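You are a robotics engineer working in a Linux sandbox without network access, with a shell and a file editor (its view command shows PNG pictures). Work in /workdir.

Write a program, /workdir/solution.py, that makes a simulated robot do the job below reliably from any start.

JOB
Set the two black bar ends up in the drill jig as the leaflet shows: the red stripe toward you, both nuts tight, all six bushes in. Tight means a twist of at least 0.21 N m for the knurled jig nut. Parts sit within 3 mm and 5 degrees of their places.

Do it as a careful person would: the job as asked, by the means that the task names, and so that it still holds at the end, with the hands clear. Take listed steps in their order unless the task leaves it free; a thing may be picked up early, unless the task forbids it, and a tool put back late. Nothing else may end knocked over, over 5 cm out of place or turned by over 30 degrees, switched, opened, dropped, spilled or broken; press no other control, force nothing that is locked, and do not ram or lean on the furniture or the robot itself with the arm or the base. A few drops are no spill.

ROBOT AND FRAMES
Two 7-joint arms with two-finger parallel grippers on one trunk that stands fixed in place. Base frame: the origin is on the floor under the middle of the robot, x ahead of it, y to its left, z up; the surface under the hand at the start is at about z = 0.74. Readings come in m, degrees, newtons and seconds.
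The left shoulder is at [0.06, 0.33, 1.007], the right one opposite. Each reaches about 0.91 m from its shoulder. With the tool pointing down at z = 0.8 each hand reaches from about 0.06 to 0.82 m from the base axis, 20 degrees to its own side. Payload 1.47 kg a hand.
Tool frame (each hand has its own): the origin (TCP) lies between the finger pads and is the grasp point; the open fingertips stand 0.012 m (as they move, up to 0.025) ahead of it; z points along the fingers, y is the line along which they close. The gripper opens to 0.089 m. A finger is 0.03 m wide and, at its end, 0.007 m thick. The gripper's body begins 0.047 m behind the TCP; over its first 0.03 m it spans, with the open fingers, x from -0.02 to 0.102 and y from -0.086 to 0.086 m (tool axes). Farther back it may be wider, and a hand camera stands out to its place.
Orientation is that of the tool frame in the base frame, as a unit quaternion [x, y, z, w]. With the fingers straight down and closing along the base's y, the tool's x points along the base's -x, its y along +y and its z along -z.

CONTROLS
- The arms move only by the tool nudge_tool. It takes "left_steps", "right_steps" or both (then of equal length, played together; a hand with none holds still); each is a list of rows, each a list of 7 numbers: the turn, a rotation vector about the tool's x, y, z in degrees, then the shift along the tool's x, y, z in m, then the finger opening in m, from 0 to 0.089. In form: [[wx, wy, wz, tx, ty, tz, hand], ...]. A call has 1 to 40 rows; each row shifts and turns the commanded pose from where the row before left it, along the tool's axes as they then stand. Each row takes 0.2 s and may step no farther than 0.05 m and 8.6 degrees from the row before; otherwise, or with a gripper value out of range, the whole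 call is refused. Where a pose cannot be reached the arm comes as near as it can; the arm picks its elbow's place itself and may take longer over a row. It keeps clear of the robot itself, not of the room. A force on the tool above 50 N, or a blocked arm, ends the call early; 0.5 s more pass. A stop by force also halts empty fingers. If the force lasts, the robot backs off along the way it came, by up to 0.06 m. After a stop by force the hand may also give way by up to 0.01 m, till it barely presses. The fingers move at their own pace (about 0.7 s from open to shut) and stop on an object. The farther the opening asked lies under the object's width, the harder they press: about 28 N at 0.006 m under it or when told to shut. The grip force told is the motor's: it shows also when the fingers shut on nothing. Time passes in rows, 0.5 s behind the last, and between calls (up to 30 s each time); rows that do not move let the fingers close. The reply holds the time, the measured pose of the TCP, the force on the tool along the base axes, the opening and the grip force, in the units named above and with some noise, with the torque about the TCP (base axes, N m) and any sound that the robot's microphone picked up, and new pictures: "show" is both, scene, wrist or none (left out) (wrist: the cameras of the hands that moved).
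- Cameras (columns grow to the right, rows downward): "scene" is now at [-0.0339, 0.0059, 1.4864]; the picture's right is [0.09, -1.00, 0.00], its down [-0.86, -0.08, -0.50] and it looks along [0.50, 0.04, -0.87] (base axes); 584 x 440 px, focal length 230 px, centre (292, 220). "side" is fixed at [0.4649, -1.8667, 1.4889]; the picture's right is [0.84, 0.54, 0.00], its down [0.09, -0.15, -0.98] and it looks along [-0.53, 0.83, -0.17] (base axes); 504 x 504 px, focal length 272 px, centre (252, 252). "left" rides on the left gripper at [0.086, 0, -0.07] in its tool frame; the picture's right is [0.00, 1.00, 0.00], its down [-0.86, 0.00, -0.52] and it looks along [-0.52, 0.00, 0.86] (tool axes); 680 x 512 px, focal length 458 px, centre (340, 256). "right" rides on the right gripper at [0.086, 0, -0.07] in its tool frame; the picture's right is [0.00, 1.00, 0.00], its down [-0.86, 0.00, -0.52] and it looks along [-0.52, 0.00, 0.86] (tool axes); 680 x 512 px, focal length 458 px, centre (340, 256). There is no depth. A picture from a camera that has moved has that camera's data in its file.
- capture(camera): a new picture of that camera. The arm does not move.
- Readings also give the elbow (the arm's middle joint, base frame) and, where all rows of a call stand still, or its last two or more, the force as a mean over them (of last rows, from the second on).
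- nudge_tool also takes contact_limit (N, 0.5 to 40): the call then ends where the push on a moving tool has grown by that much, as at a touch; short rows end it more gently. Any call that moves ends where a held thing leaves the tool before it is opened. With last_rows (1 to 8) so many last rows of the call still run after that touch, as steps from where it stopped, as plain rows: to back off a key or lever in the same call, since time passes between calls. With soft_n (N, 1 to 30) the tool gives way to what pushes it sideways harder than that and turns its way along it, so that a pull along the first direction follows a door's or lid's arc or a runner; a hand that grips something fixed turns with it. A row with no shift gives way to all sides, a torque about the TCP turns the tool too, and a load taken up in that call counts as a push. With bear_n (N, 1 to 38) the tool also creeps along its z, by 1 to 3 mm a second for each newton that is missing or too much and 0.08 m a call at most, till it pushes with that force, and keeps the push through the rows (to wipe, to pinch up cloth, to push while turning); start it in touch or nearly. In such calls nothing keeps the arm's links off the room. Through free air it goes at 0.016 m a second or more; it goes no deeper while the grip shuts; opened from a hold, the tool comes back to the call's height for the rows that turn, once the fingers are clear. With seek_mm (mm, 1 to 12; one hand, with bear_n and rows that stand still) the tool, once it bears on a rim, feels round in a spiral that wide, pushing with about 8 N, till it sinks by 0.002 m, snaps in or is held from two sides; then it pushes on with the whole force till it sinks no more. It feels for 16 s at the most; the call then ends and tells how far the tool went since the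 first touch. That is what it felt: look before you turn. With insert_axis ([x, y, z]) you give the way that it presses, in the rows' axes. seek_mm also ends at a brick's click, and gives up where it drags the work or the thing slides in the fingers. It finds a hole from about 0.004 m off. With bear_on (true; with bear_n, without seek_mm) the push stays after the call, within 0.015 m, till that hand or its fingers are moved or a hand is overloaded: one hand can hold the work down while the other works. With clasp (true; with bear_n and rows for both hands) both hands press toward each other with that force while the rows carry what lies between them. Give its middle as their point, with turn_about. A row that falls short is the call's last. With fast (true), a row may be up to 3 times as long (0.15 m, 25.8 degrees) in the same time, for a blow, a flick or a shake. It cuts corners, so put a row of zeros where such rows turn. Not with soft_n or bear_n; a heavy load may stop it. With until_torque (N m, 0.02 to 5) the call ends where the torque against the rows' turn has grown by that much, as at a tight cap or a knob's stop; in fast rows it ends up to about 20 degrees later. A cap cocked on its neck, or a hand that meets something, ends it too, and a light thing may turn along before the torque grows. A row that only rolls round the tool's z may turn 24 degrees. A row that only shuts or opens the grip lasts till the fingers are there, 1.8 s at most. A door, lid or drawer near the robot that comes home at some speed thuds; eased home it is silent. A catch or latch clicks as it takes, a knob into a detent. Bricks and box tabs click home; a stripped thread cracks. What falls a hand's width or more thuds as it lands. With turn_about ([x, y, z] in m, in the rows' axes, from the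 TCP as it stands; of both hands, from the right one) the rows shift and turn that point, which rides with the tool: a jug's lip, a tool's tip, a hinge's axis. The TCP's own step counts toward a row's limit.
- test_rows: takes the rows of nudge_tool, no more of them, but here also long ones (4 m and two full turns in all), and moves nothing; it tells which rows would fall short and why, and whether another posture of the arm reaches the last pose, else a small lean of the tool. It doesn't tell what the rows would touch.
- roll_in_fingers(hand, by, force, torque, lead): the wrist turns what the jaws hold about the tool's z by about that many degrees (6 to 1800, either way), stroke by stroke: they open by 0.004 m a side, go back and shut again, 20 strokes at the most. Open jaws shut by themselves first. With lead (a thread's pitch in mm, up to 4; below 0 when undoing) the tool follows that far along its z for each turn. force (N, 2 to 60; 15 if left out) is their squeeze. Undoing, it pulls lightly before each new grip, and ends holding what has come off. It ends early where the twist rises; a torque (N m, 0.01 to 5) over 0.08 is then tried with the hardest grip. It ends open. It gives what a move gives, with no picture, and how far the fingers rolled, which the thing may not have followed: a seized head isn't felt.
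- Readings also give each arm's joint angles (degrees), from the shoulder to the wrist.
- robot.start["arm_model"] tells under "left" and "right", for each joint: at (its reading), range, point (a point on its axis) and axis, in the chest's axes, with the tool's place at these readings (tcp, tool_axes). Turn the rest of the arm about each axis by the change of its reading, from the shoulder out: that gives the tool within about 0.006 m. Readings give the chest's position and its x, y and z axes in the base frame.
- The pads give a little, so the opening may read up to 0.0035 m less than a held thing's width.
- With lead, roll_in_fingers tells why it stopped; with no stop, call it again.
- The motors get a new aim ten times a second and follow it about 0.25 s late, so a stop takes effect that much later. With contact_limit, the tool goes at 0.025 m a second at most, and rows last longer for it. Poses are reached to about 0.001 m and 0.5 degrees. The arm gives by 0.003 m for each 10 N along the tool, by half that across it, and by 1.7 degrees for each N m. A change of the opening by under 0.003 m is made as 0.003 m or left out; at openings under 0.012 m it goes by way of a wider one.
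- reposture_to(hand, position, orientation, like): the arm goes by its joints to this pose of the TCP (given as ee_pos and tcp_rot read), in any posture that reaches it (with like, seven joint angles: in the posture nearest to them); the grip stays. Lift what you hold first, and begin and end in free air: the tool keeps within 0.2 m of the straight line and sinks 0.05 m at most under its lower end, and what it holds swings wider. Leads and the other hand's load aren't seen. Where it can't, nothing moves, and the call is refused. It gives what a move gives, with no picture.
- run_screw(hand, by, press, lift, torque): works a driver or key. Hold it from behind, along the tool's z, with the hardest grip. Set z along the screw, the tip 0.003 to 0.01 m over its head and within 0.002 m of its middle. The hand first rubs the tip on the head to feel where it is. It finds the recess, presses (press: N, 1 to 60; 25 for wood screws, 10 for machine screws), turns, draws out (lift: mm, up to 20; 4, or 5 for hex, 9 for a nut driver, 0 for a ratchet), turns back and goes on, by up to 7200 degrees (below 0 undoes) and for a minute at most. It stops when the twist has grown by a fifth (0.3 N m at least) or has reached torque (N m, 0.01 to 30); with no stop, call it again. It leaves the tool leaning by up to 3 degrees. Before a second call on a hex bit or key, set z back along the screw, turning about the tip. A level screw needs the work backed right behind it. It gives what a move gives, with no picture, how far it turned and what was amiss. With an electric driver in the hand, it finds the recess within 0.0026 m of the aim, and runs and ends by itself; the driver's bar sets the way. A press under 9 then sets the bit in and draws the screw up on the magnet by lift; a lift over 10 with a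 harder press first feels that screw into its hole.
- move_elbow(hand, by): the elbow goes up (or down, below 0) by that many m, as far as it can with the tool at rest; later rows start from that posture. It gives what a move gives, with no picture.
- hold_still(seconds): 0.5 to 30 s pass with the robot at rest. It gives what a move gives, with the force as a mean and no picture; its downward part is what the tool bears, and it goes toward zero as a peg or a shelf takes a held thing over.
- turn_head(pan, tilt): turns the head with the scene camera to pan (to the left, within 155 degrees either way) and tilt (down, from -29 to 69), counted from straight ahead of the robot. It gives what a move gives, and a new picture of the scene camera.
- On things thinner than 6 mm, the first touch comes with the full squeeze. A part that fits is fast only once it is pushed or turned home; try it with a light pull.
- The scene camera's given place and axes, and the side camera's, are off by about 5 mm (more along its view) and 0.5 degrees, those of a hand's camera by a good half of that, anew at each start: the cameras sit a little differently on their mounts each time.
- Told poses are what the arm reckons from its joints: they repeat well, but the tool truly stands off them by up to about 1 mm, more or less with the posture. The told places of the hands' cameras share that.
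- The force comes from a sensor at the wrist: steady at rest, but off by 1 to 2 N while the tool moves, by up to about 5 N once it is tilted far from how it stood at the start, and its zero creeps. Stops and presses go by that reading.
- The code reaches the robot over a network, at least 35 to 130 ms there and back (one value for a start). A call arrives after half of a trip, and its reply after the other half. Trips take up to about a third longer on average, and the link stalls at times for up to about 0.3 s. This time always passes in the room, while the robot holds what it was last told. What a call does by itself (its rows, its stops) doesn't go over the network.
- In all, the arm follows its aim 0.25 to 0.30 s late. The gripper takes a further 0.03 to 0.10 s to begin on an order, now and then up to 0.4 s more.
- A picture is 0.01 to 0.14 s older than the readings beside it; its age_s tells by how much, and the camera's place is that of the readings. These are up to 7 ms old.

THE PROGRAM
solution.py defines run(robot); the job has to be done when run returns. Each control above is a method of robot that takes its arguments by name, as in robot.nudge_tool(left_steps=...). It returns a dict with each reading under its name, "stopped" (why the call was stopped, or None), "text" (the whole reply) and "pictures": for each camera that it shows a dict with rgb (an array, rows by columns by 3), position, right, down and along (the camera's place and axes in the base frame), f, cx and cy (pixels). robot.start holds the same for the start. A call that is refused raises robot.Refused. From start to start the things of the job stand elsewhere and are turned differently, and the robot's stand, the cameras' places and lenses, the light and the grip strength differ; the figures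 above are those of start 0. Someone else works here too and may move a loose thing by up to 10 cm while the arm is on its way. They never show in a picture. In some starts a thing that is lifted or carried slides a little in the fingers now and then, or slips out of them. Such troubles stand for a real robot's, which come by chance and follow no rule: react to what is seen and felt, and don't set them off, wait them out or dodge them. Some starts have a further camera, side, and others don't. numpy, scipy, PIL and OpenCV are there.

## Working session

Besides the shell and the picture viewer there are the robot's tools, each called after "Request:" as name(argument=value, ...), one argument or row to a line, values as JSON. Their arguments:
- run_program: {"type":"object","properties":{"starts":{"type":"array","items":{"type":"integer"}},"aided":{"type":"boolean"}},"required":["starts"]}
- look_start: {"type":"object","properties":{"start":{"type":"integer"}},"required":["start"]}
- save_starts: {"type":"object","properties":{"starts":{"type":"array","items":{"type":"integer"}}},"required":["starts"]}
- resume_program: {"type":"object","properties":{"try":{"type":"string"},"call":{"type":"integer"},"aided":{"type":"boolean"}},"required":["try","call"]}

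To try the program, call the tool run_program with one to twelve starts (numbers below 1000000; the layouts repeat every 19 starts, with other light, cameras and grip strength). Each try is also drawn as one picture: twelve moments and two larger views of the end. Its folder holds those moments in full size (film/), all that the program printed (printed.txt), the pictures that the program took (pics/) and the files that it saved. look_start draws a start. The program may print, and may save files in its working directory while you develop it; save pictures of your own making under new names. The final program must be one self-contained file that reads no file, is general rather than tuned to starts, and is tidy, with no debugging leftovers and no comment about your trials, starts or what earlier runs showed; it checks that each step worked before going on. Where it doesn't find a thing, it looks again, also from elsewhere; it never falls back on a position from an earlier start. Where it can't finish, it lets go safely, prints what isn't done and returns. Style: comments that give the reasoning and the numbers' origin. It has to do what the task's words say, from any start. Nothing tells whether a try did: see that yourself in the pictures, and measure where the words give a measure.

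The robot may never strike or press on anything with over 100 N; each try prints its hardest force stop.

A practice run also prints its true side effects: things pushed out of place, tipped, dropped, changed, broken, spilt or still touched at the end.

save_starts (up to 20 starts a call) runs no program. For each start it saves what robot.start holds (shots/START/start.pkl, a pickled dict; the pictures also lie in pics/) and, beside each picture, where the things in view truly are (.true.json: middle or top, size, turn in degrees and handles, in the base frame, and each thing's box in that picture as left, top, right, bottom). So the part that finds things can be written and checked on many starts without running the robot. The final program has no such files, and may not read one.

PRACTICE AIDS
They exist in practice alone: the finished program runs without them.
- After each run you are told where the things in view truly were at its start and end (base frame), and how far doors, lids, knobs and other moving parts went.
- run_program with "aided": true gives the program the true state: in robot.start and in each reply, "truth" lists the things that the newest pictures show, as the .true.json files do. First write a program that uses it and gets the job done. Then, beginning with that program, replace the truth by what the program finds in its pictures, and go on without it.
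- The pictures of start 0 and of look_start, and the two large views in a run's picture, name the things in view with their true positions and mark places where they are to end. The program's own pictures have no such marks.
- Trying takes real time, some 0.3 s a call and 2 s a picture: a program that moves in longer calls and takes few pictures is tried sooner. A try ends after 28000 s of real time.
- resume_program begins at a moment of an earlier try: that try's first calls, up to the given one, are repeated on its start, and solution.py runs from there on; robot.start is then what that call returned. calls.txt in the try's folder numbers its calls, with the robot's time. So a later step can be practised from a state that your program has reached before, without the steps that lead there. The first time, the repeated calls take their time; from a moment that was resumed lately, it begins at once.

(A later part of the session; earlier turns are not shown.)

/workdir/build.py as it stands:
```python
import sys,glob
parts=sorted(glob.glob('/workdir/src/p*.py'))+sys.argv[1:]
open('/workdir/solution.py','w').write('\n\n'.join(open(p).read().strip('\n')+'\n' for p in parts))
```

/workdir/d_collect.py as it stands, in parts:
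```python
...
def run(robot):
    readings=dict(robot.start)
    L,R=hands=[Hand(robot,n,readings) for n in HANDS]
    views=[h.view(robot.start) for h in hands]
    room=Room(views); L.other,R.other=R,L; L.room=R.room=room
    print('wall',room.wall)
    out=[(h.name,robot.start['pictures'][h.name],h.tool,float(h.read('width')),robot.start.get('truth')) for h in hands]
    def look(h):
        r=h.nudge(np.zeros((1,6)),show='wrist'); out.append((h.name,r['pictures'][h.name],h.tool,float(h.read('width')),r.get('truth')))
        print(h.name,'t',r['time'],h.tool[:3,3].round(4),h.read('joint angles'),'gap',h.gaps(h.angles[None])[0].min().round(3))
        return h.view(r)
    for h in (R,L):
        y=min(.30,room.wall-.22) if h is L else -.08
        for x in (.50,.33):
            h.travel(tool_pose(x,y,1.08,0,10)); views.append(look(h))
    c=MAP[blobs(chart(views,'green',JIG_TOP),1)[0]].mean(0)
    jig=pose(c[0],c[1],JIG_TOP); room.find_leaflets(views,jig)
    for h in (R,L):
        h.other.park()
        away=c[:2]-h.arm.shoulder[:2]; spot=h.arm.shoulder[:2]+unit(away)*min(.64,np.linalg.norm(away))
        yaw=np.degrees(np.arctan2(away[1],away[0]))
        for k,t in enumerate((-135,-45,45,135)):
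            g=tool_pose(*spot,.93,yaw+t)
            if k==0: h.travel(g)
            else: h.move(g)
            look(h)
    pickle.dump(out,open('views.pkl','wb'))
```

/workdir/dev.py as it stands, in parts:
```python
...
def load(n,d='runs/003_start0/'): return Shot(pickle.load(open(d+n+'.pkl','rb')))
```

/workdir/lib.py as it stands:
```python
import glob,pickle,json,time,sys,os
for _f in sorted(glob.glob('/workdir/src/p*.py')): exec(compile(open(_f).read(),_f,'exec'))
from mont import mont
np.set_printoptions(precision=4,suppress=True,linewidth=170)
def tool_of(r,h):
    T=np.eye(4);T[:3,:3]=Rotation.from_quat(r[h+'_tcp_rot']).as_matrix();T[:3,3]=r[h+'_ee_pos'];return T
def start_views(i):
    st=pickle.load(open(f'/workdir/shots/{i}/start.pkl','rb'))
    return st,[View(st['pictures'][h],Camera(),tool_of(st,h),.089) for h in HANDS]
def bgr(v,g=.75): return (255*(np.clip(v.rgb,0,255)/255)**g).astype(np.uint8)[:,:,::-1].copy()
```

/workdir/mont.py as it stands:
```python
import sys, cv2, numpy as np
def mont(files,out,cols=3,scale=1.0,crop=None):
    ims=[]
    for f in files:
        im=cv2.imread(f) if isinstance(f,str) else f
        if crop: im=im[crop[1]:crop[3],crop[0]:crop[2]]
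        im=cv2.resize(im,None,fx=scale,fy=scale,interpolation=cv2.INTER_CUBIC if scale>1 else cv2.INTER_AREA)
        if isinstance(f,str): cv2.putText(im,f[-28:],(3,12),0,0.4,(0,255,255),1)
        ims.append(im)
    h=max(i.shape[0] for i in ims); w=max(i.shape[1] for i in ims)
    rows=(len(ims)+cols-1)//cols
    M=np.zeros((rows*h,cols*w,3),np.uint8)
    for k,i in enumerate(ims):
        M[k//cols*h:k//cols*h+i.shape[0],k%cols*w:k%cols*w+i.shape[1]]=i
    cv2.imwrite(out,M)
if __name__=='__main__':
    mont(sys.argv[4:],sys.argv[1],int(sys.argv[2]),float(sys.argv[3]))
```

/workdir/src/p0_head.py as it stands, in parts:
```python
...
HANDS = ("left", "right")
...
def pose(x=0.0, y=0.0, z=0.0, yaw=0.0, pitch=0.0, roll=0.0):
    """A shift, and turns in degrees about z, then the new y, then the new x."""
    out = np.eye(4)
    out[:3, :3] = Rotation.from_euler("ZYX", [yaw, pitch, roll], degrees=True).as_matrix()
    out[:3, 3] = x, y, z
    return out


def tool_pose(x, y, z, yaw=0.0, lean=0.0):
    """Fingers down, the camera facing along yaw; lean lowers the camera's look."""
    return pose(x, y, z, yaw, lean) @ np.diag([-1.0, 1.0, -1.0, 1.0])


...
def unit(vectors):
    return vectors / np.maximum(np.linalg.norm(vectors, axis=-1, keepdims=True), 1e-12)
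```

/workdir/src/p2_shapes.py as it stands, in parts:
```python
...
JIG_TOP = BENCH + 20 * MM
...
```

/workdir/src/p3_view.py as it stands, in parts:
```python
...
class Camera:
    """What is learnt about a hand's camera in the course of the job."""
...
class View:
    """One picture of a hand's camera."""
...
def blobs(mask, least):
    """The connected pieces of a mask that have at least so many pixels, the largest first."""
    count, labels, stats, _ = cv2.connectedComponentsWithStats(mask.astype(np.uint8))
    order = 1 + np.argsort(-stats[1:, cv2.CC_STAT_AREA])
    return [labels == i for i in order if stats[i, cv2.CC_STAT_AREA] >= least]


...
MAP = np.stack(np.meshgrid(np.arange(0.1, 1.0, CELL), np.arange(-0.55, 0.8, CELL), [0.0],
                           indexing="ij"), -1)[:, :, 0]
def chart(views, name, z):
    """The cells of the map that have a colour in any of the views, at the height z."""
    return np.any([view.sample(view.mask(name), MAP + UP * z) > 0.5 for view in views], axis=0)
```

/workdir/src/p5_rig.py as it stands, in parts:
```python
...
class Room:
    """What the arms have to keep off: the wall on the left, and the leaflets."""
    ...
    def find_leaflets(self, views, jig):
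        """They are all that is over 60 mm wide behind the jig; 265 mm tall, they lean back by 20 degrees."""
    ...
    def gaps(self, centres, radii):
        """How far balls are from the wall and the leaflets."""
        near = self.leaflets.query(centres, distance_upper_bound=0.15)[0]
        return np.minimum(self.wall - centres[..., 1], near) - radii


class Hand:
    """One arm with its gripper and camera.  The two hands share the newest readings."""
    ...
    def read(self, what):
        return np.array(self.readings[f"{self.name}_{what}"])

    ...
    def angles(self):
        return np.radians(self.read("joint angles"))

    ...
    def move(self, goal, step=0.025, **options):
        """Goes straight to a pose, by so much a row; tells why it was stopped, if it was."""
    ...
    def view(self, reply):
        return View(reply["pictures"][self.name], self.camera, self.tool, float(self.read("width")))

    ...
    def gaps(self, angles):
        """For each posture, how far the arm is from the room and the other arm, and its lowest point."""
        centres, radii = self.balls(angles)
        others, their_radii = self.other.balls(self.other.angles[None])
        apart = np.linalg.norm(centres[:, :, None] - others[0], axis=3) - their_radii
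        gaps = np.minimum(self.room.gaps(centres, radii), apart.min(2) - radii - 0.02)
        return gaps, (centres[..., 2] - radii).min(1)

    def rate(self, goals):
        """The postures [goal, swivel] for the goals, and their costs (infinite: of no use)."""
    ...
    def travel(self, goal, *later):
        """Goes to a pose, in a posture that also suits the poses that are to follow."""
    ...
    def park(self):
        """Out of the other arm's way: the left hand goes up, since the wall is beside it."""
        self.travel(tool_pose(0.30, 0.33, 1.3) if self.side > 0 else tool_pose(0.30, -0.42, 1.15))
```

Request:
run_program(
  starts=[0,7],
  aided=true,
)

```text
start 0: the program crashed; ended at 4 s after 4 calls; force stops 0; side effects: none; picture: runs/005_start0/film.png
truly, at the start (base frame, m): jig bridge plate middle [0.351, 0.14, 0.746], turned -101.0 degrees; jig spigot middle [0.245, 0.175, 0.77], turned -87.0 degrees; jig saddle middle [0.569, 0.058, 0.754], turned 132.0 degrees; black bar end middle [0.472, 0.349, 0.763], turned 163.0 degrees; jig sleeve middle [0.52, 0.27, 0.757], turned -100.0 degrees; thick washer middle [0.242, 0.23, 0.772], turned -87.0 degrees; jig spigot middle [0.26, -0.125, 0.77], turned -87.0 degrees; jig saddle middle [0.509, -0.048, 0.754], turned -167.0 degrees; black bar end middle [0.425, -0.117, 0.763], turned -3.0 degrees; jig sleeve middle [0.294, 0.277, 0.757], turned 162.0 degrees; thick washer middle [0.263, -0.179, 0.772], turned -87.0 degrees; knurled jig nut middle [0.334, 0.417, 0.748], turned -76.0 degrees; knurled jig nut middle [0.337, -0.191, 0.748], turned 20.0 degrees; jig parts block middle [0.252, 0.025, 0.757], turned -87.0 degrees; jig leaflet middle [0.733, 0.137, 0.873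], turned -95.0 degrees; stripped bar end middle [0.486, -0.234, 0.761], turned -180.0 degrees
truly, at the end (base frame, m): jig bridge plate middle [0.351, 0.14, 0.746], turned -101.0 degrees; jig spigot middle [0.245, 0.175, 0.77], turned -87.0 degrees; jig saddle middle [0.569, 0.058, 0.754], turned 132.0 degrees; black bar end middle [0.472, 0.349, 0.763], turned 163.0 degrees; jig sleeve middle [0.52, 0.27, 0.757], turned -100.0 degrees; thick washer middle [0.242, 0.23, 0.772], turned -87.0 degrees; large drill bush middle [0.251, 0.045, 0.762], turned -87.0 degrees; middle drill bush middle [0.249, 0.085, 0.762], turned -87.0 degrees; small drill bush middle [0.247, 0.125, 0.762], turned -87.0 degrees; jig spigot middle [0.26, -0.125, 0.77], turned -87.0 degrees; jig saddle middle [0.509, -0.048, 0.754], turned -167.0 degrees; black bar end middle [0.425, -0.117, 0.763], turned -3.0 degrees; jig sleeve middle [0.294, 0.277, 0.757], turned 162.0 degrees; thick washer middle [0.263, -0.179, 0.772], turned -87.0 degrees; large drill bush middle [0.254, 0.005, 0.762], turned -87.0 degrees; middle drill bush middle [0.256, -0.035, 0.762], turned -87.0 degrees
wall 0.5520000000000009
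right t 2.0 [ 0.4998 -0.0802  1.0801] [  23.    14.1    5.3   79.5    3.3   95.3 -151.9] gap 0.28
right t 4.4 [ 0.3299 -0.0794  1.0804] [  38.   -14.8    0.7  112.7    6.3   90.1 -142. ] gap 0.239
Traceback (most recent call last):
  File "solution.py", line 751, in run
    h.travel(tool_pose(x,y,1.08,0,10)); views.append(look(h))
    ~~~~~~~~^^^^^^^^^^^^^^^^^^^^^^^^^^
  File "solution.py", line 717, in travel
    raise Trouble(f"the {self.name} arm finds no clear way to {goal[:3, 3].round(3)}")
<run_path>.Trouble: the left arm finds no clear way to [0.5  0.3  1.08]

start 7: the program crashed; ended at 5 s after 4 calls; force stops 0; side effects: none; picture: runs/005_start7/film.png
truly, at the start (base frame, m): jig bridge plate middle [0.336, 0.1, 0.746], turned -94.0 degrees; jig saddle middle [0.287, 0.386, 0.754], turned 25.0 degrees; black bar end middle [0.467, 0.355, 0.763], turned -71.0 degrees; jig sleeve middle [0.591, 0.096, 0.757], turned -49.0 degrees; jig saddle middle [0.312, -0.209, 0.754], turned 87.0 degrees; black bar end middle [0.534, -0.186, 0.763], turned 6.0 degrees; jig sleeve middle [0.545, 0.244, 0.757], turned -163.0 degrees; knurled jig nut middle [0.347, 0.233, 0.748], turned 106.0 degrees; knurled jig nut middle [0.567, -0.044, 0.748], turned -175.0 degrees; jig leaflet middle [0.756, 0.096, 0.873], turned -79.0 degrees; stripped bar end middle [0.486, -0.284, 0.761], turned -180.0 degrees; wooden spindle middle [0.34, -0.29, 0.776], turned -90.0 degrees; stripped bar end middle [0.486, -0.35, 0.761], turned -180.0 degrees; jig parts block middle [0.244, 0.05, 0.757], turned -91.0 degrees; wooden spindle middle [0.34, -0.355, 0.776], turned -90.0 degrees
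truly, at the end (base frame, m): jig bridge plate middle [0.336, 0.1, 0.746], turned -94.0 degrees; jig spigot middle [0.247, 0.2, 0.77], turned -91.0 degrees; jig saddle middle [0.287, 0.386, 0.754], turned 25.0 degrees; black bar end middle [0.467, 0.355, 0.763], turned -71.0 degrees; jig sleeve middle [0.591, 0.096, 0.757], turned -49.0 degrees; large drill bush middle [0.245, 0.07, 0.762], turned -91.0 degrees; middle drill bush middle [0.245, 0.11, 0.762], turned -91.0 degrees; small drill bush middle [0.246, 0.15, 0.762], turned -91.0 degrees; jig spigot middle [0.241, -0.1, 0.77], turned -91.0 degrees; jig saddle middle [0.312, -0.209, 0.754], turned 87.0 degrees; black bar end middle [0.534, -0.186, 0.763], turned 6.0 degrees; jig sleeve middle [0.545, 0.244, 0.757], turned -163.0 degrees; thick washer middle [0.24, -0.155, 0.772], turned -91.0 degrees; large drill bush middle [0.244, 0.03, 0.762], turned -91.0 degrees; middle drill bush middle [0.243, -0.01, 0.762], turned -91.0 degrees; small drill bush middle [0.242, -0.05, 0.762], turned -91.0 degrees
wall 0.5020000000000009
right t 2.2 [ 0.5006 -0.0802  1.08  ] [  -4.7   17.1   39.8   79.7   -5.2   95.2 -145.6] gap 0.149
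right t 4.7 [ 0.3302 -0.0801  1.08  ] [ 3.850e+01 -1.500e+01  1.000e-01  1.129e+02  6.200e+00  8.980e+01
 -1.418e+02] gap 0.059
Traceback (most recent call last):
  File "solution.py", line 751, in run
    h.travel(tool_pose(x,y,1.08,0,10)); views.append(look(h))
    ~~~~~~~~^^^^^^^^^^^^^^^^^^^^^^^^^^
  File "solution.py", line 717, in travel
    raise Trouble(f"the {self.name} arm finds no clear way to {goal[:3, 3].round(3)}")
<run_path>.Trouble: the left arm finds no clear way to [0.5   0.282 1.08 ]
```

```bash
cd /workdir && cat >> lib.py <<'EOF'
class Fake:
    """kinematic stand-in: reposture only"""
    class Refused(Exception): pass
    def __init__(s,i):
        s.start=pickle.load(open(f'/workdir/shots/{i}/start.pkl','rb')); s.state={k:v for k,v in s.start.items() if k!='pictures'}; s.n=0
    def reposture_to(s,hand,position,orientation,like):
        s.n+=1; s.state.update({hand+'_ee_pos':position,hand+'_tcp_rot':orientation,hand+'_joint angles':like,'stopped':None}); return dict(s.state)
def fake(i):
    robot=Fake(i); readings=dict(robot.start)
    L,R=hands=[Hand(robot,n,readings) for n in HANDS]
    views=[h.view(robot.start) for h in hands]
    room=Room(views); L.other,R.other=R,L; L.room=R.room=room
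    return robot,L,R,room,views
EOF
cat > t1.py <<'EOF'
from lib import *
robot,L,R,room,views=fake(0)
print(np.degrees(L.arm.limits).round())
for x in (.5,.33): R.travel(tool_pose(x,-.08,1.08,0,10))
g=tool_pose(.5,.3,1.08,0,10)
a,c=L.rate([g]); print(np.c_[np.degrees(a[0]).round(),c[0]]); print(L.gaps(a[0])[0].min(1)); print(L.gaps(L.angles[None]))
EOF
python3 t1.py
```

```text
[[-175.  175.]
 [-116.  118.]
 [-175.  175.]
 [  -3.  181.]
 [-175.  175.]
 [ -95.  178.]
 [-175.  175.]]
[[   4.    1.    0.   95.    1.   93. -176.   inf]
 [ -16.    2.   20.   95.    0.   93. -176.   inf]
 [  23.    2.  -20.   95.    1.   93. -177.   inf]
 [ -36.    2.   40.   95.   -0.   93. -176.   inf]
 [  43.    2.  -40.   95.    2.   93. -177.   inf]
 [ -55.    3.   60.   95.   -2.   93. -175.   inf]
 [  62.    3.  -60.   95.    3.   93. -178.   inf]
 [ -72.    7.   80.   95.   -5.   94. -171.   inf]
 [  79.    7.  -80.   95.    7.   94.  178.   inf]]
[0.0958 0.0935 0.0982 0.0905 0.1013 0.0851 0.1069 0.0669 0.1267]
(array([[0.1319, 0.1808, 0.2455, 0.2412, 0.2033, 0.2338, 0.235 , 0.2016, 0.2051, 0.1757, 0.1156, 0.0825, 0.0954, 0.1135, 0.1172, 0.076 , 0.046 , 0.0834, 0.0864, 0.1728,
        0.1868, 0.1274, 0.1104]]), array([0.9169]))
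```

```bash
cd /workdir && python3 - <<'EOF'
s=open('d_collect.py').read()
old=s[s.index("    for h in (R,L):\n        y=min"):s.index("    c=MAP[")]
s=s.replace(old,"""    R.park()
    for y,yaw in ((room.wall-.2,90),(.08,90),(-.05,-90),(.2,-90)):
        L.travel(tool_pose(.47,y,1.08,yaw,10)); views.append(look(L))
""").replace("for h in (R,L):\n        h.other.park()","for h in (L,R):\n        if h is R: L.park()")
open('d_collect.py','w').write(s)
EOF
cat > t1.py <<'EOF'
from lib import *
for i in range(19):
  robot,L,R,room,views=fake(i)
  try:
    t=time.time()
    R.park()
    for y,yaw in ((room.wall-.2,90),(.08,90),(-.05,-90),(.2,-90)):
        L.travel(tool_pose(.47,y,1.08,yaw,10))
    c=MAP[blobs(chart(views,'green',JIG_TOP),1)[0]].mean(0)
    jig=pose(c[0],c[1],JIG_TOP); room.find_leaflets(views,jig)
    for h in (L,R):
        if h is R: L.park()
        away=c[:2]-h.arm.shoulder[:2]; spot=h.arm.shoulder[:2]+unit(away)*min(.64,np.linalg.norm(away))
        yaw=np.degrees(np.arctan2(away[1],away[0]))
        h.travel(tool_pose(*spot,.93,yaw+(-135 if h is L else 45)))
    print(i,robot.n,time.time()-t,np.degrees(L.angles).round(),np.degrees(R.angles).round())
  except Trouble as e: print(i,e)
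EOF
python3 t1.py
```

```text
0 8 0.3412778377532959 [-42. -29.  20.  82.  12. 125. 162.] [ 48.  26.   0.  88.  -0.  66. 135.]
1 8 0.32280445098876953 [-42. -29.  20.  82.  12. 125. 162.] [ 48.  26.   0.  89.  -0.  66. 135.]
2 8 0.3233950138092041 [-42. -29.  20.  82.  12. 125. 162.] [ 44.  36.   0.  73.  -0.  71. 135.]
3 8 0.32570528984069824 [-42. -29.  20.  82.  12. 125. 162.] [ 44.  32.   0.  78.   0.  69. 135.]
4 8 0.32152724266052246 [-42. -29.  20.  82.  12. 125. 162.] [ 48.  25.   0.  90.   0.  65. 135.]
5 8 0.3334338665008545 [-42. -29.  20.  82.  12. 125. 162.] [ 44.  18.   0. 100.   0.  62. 135.]
6 8 0.3437061309814453 [-42. -29.  20.  82.  12. 125. 162.] [ 38.  34.   0.  76.   0.  70. 135.]
7 8 0.3239283561706543 [-42. -29.  20.  82.  12. 125. 162.] [ 45.  22.   0.  94.   0.  64. 135.]
8 8 0.3293769359588623 [-42. -29.  20.  82.  12. 125. 162.] [ 44.  36.   0.  73.  -0.  71. 135.]
9 8 0.322509765625 [-42. -29.  20.  82.  12. 125. 162.] [ 45.  32.   0.  79.   0.  69. 135.]
10 8 0.3356750011444092 [-42. -29.  20.  82.  12. 125. 162.] [ 45.  33.   0.  77.   0.  70. 135.]
11 8 0.33397531509399414 [-42. -29.  20.  82.  12. 125. 162.] [ 38.  34.   0.  75.   0.  70. 135.]
12 8 0.32292604446411133 [-42. -29.  20.  82.  12. 125. 162.] [ 47.  36.   0.  73.   0.  71. 135.]
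13 8 0.32872748374938965 [-42. -29.  20.  82.  12. 125. 162.] [ 41.  26.   0.  89.   0.  66. 135.]
14 8 0.3274836540222168 [-42. -29.  20.  82.  12. 125. 162.] [ 51.  34.   0.  76.  -0.  70. 135.]
15 8 0.3214285373687744 [-42. -29.  20.  82.  12. 125. 162.] [ 38.  33.   0.  77.  -0.  70. 135.]
16 8 0.33364129066467285 [-42. -29.  20.  82.  12. 125. 162.] [ 38.  34.   0.  76.  -0.  70. 135.]
17 8 0.32909154891967773 [-42. -29.  20.  82.  12. 125. 162.] [ 45.  33.   0.  78.   0.  69. 135.]
18 8 0.3326728343963623 [-42. -29.  20.  82.  12. 125. 162.] [ 45.  33.   0.  77.  -0.  70. 135.]
```

```bash
cd /workdir && sed -i 's/enumerate((-135,-45,45,135))/enumerate((45,135,225,315))/' d_collect.py && sed -i 's/tool_pose(0.30, 0.33, 1.3) if self.side > 0 else tool_pose(0.30, -0.42, 1.15)/tool_pose(0.30, 0.30, 1.3, 180) if self.side > 0 else tool_pose(0.30, -0.42, 1.15, 60)/' src/p5_rig.py && python3 build.py d_collect.py
```

```text
(no output)
```

Request:
run_program(
  starts=[0,7],
  aided=true,
)

```text
start 0: the program ran to its end; ended at 59 s after 26 calls; force stops 0; side effects: none; picture: runs/006_start0/film.png
truly, at the start (base frame, m): jig bridge plate middle [0.351, 0.14, 0.746], turned -101.0 degrees; jig spigot middle [0.245, 0.175, 0.77], turned -87.0 degrees; jig saddle middle [0.569, 0.058, 0.754], turned 132.0 degrees; black bar end middle [0.472, 0.349, 0.763], turned 163.0 degrees; jig sleeve middle [0.52, 0.27, 0.757], turned -100.0 degrees; thick washer middle [0.242, 0.23, 0.772], turned -87.0 degrees; jig spigot middle [0.26, -0.125, 0.77], turned -87.0 degrees; jig saddle middle [0.509, -0.048, 0.754], turned -167.0 degrees; black bar end middle [0.425, -0.117, 0.763], turned -3.0 degrees; jig sleeve middle [0.294, 0.277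, 0.757], turned 162.0 degrees; thick washer middle [0.263, -0.179, 0.772], turned -87.0 degrees; knurled jig nut middle [0.334, 0.417, 0.748], turned -76.0 degrees; knurled jig nut middle [0.337, -0.191, 0.748], turned 20.0 degrees; jig parts block middle [0.252, 0.025, 0.757], turned -87.0 degrees; jig leaflet middle [0.733, 0.137, 0.873], turned -95.0 degrees; stripped bar end middle [0.486, -0.234, 0.761], turned -180.0 degrees
truly, at the end (base frame, m): jig bridge plate middle [0.351, 0.14, 0.746], turned -101.0 degrees; jig spigot middle [0.245, 0.175, 0.77], turned -87.0 degrees; jig saddle middle [0.569, 0.058, 0.754], turned 132.0 degrees; black bar end middle [0.472, 0.349, 0.763], turned 163.0 degrees; jig sleeve middle [0.52, 0.27, 0.757], turned -100.0 degrees; thick washer middle [0.242, 0.23, 0.772], turned -87.0 degrees; jig spigot middle [0.26, -0.125, 0.77], turned -87.0 degrees; jig saddle middle [0.509, -0.048, 0.754], turned -167.0 degrees; black bar end middle [0.425, -0.117, 0.763], turned -3.0 degrees; jig sleeve middle [0.294, 0.277, 0.757], turned 162.0 degrees; thick washer middle [0.263, -0.179, 0.772], turned -87.0 degrees; knurled jig nut middle [0.334, 0.417, 0.748], turned -76.0 degrees; knurled jig nut middle [0.337, -0.191, 0.748], turned 20.0 degrees; jig parts block middle [0.252, 0.025, 0.757], turned -87.0 degrees; jig leaflet middle [0.733, 0.137, 0.873], turned -95.0 degrees; stripped bar end middle [0.486, -0.234, 0.761], turned -180.0 degrees
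wall 0.5520000000000009
left t 12.2 [0.4701 0.3519 1.0805] [ -49.1  -15.5   34.7  111.2   18.4   84.7 -107.9] gap 0.098
left t 15.3 [0.4695 0.08   1.08  ] [ 26.   -3.8   1.  104.2   9.5  75.4 -65.2] gap 0.1
left t 20.8 [ 0.4699 -0.0503  1.0795] [ 48.   25.5  -2.8  63.6  -6.   98.2 134.8] gap 0.132
left t 23.2 [0.4701 0.2002 1.0801] [ 26.7  -6.5  -3.8 105.2  -9.5  85.3 114.3] gap 0.099
left t 30.0 [0.4577 0.1113 0.9305] [  33.    -0.6   -4.1  123.9   -0.3   56.8 -134.7] gap 0.106
left t 33.8 [0.4578 0.1105 0.9304] [ 3.13e+01 -7.00e-01 -2.40e+00  1.24e+02 -1.00e-01  5.65e+01 -4.50e+01] gap 0.105
left t 37.5 [0.4578 0.1108 0.9304] [ 2.96e+01 -6.00e-01 -7.00e-01  1.24e+02 -1.00e-01  5.66e+01  4.53e+01] gap 0.104
left t 41.3 [0.4584 0.1112 0.9303] [ 28.1  -0.6   0.6 123.9   0.4  56.6 134.3] gap 0.104
right t 47.5 [0.4579 0.1111 0.93  ] [ 47.6  25.8   0.5  88.6  -0.3  65.7 135.3] gap 0.149
right t 51.4 [0.4582 0.1108 0.9301] [36.7 26.3 14.1 88.8 -6.8 65.8 49.2] gap 0.15
right t 55.2 [0.4581 0.1108 0.9299] [ 25.7  28.3  28.1  88.4 -14.1  66.9 -36.2] gap 0.15
right t 58.9 [0.4582 0.1109 0.93  ] [  14.7   32.3   43.2   88.1  -23.    68.7 -121. ] gap 0.151

start 7: the program ran to its end; ended at 61 s after 26 calls; force stops 0; side effects: none; picture: runs/006_start7/film.png
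truly, at the start (base frame, m): jig bridge plate middle [0.336, 0.1, 0.746], turned -94.0 degrees; jig saddle middle [0.287, 0.386, 0.754], turned 25.0 degrees; black bar end middle [0.467, 0.355, 0.763], turned -71.0 degrees; jig sleeve middle [0.591, 0.096, 0.757], turned -49.0 degrees; jig saddle middle [0.312, -0.209, 0.754], turned 87.0 degrees; black bar end middle [0.534, -0.186, 0.763], turned 6.0 degrees; jig sleeve middle [0.545, 0.244, 0.757], turned -163.0 degrees; knurled jig nut middle [0.347, 0.233, 0.748], turned 106.0 degrees; knurled jig nut middle [0.567, -0.044, 0.748], turned -175.0 degrees; jig leaflet middle [0.756, 0.096, 0.873], turned -79.0 degrees; stripped bar end middle [0.486, -0.284, 0.761], turned -180.0 degrees; wooden spindle middle [0.34, -0.29, 0.776], turned -90.0 degrees; stripped bar end middle [0.486, -0.35, 0.761], turned -180.0 degrees; jig parts block middle [0.244, 0.05, 0.757], turned -91.0 degrees; wooden spindle middle [0.34, -0.355, 0.776], turned -90.0 degrees
truly, at the end (base frame, m): jig bridge plate middle [0.336, 0.1, 0.746], turned -94.0 degrees; jig saddle middle [0.287, 0.386, 0.754], turned 25.0 degrees; black bar end middle [0.467, 0.355, 0.763], turned -71.0 degrees; jig sleeve middle [0.591, 0.096, 0.757], turned -49.0 degrees; jig saddle middle [0.312, -0.209, 0.754], turned 87.0 degrees; black bar end middle [0.534, -0.186, 0.763], turned 6.0 degrees; jig sleeve middle [0.545, 0.244, 0.757], turned -163.0 degrees; knurled jig nut middle [0.567, -0.044, 0.748], turned -175.0 degrees; jig parts block middle [0.244, 0.05, 0.757], turned -91.0 degrees; jig leaflet middle [0.756, 0.096, 0.873], turned -79.0 degrees; stripped bar end middle [0.486, -0.284, 0.761], turned -180.0 degrees; wooden spindle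 middle [0.34, -0.29, 0.776], turned -90.0 degrees; stripped bar end middle [0.486, -0.35, 0.761], turned -180.0 degrees
wall 0.5020000000000009
left t 11.9 [0.4703 0.302  1.0799] [ -44.2  -17.    36.1  112.3   19.7   83.6 -101.8] gap 0.082
left t 15.7 [0.4696 0.0794 1.0797] [-36.5  -7.9  59.6 103.8  16.3  76.7 -70.3] gap 0.066
left t 21.4 [ 0.4701 -0.0497  1.0799] [ 44.1  25.3   2.9  63.9  -8.1  98.2 136. ] gap 0.082
left t 23.9 [0.4699 0.2002 1.0805] [ 28.7  -6.6  -5.6 105.2  -9.8  85.4 114.3] gap 0.049
left t 30.9 [0.458  0.059  0.9302] [  49.5    4.6  -15.5  117.9    1.2   57.7 -135.7] gap 0.073
left t 34.7 [0.4581 0.0588 0.9302] [ 50.2   4.6 -16.4 117.9   1.8  57.6 -46.8] gap 0.074
left t 38.6 [0.4576 0.0587 0.9301] [ 51.2   4.5 -17.3 118.2   1.6  57.3  43.8] gap 0.075
left t 42.4 [0.4577 0.0585 0.9301] [ 52.3   4.6 -18.5 118.1   1.9  57.6 133.6] gap 0.076
right t 49.1 [0.4579 0.0586 0.9299] [ 44.1  18.1   0.2  99.9   0.2  61.9 134.7] gap 0.183
right t 52.9 [0.458  0.0586 0.9305] [34.4 18.4 11.4 99.8 -4.2 62.1 48.1] gap 0.182
right t 56.8 [0.4579 0.0589 0.9301] [ 24.2  19.8  23.2  99.3  -8.7  62.9 -39.2] gap 0.183
right t 60.6 [0.4578 0.0586 0.9304] [  13.    21.9   36.4   99.4  -14.1   63.4 -125.6] gap 0.184
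```

```bash
cd /workdir && cat >> lib.py <<'EOF'
def load_views(path):
    raw=pickle.load(open(path,'rb')); cams={h:Camera() for h in HANDS}
    V=[View(p,cams[h],T,w) for h,p,T,w,_ in raw]
    truth={}
    for r in raw:
        for t in r[4] or []: truth[(t['name'],tuple(t['centre']))]=t
    return V,list(truth.values()),[r[0] for r in raw]
EOF
python3 -c "
from lib import *
V,T,H=load_views('runs/006_start7/views.pkl')
mont([bgr(v) for v in V[2:8]],'v/a.png',3,.85); print(len(T))"
```

```text
28
```

View /workdir/v/a.png

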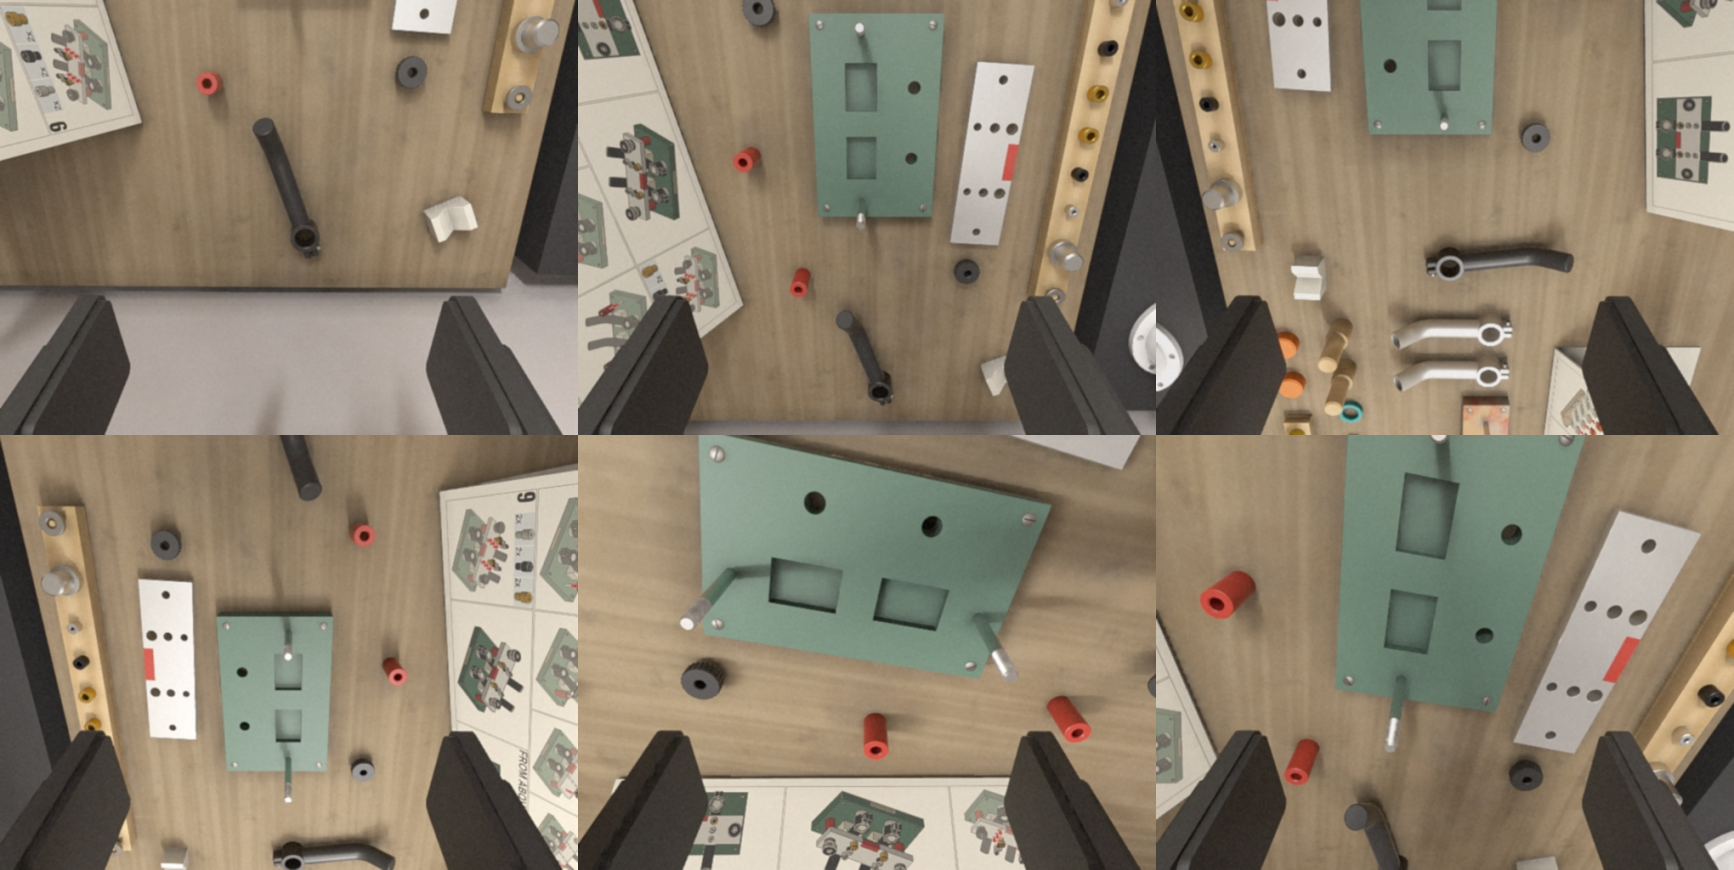

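```bash
cd /workdir && python3 - <<'EOF'
s=open('d_collect.py').read()
s=s.replace("            if k==0: h.travel(g)\n            else: h.move(g)\n","            h.travel(g)\n")
s=s.replace("        print(h.name,'t'","        0 and print(h.name,'t'")
open('d_collect.py','w').write(s)
EOF
python3 build.py d_collect.py
```

```text
(no output)
```

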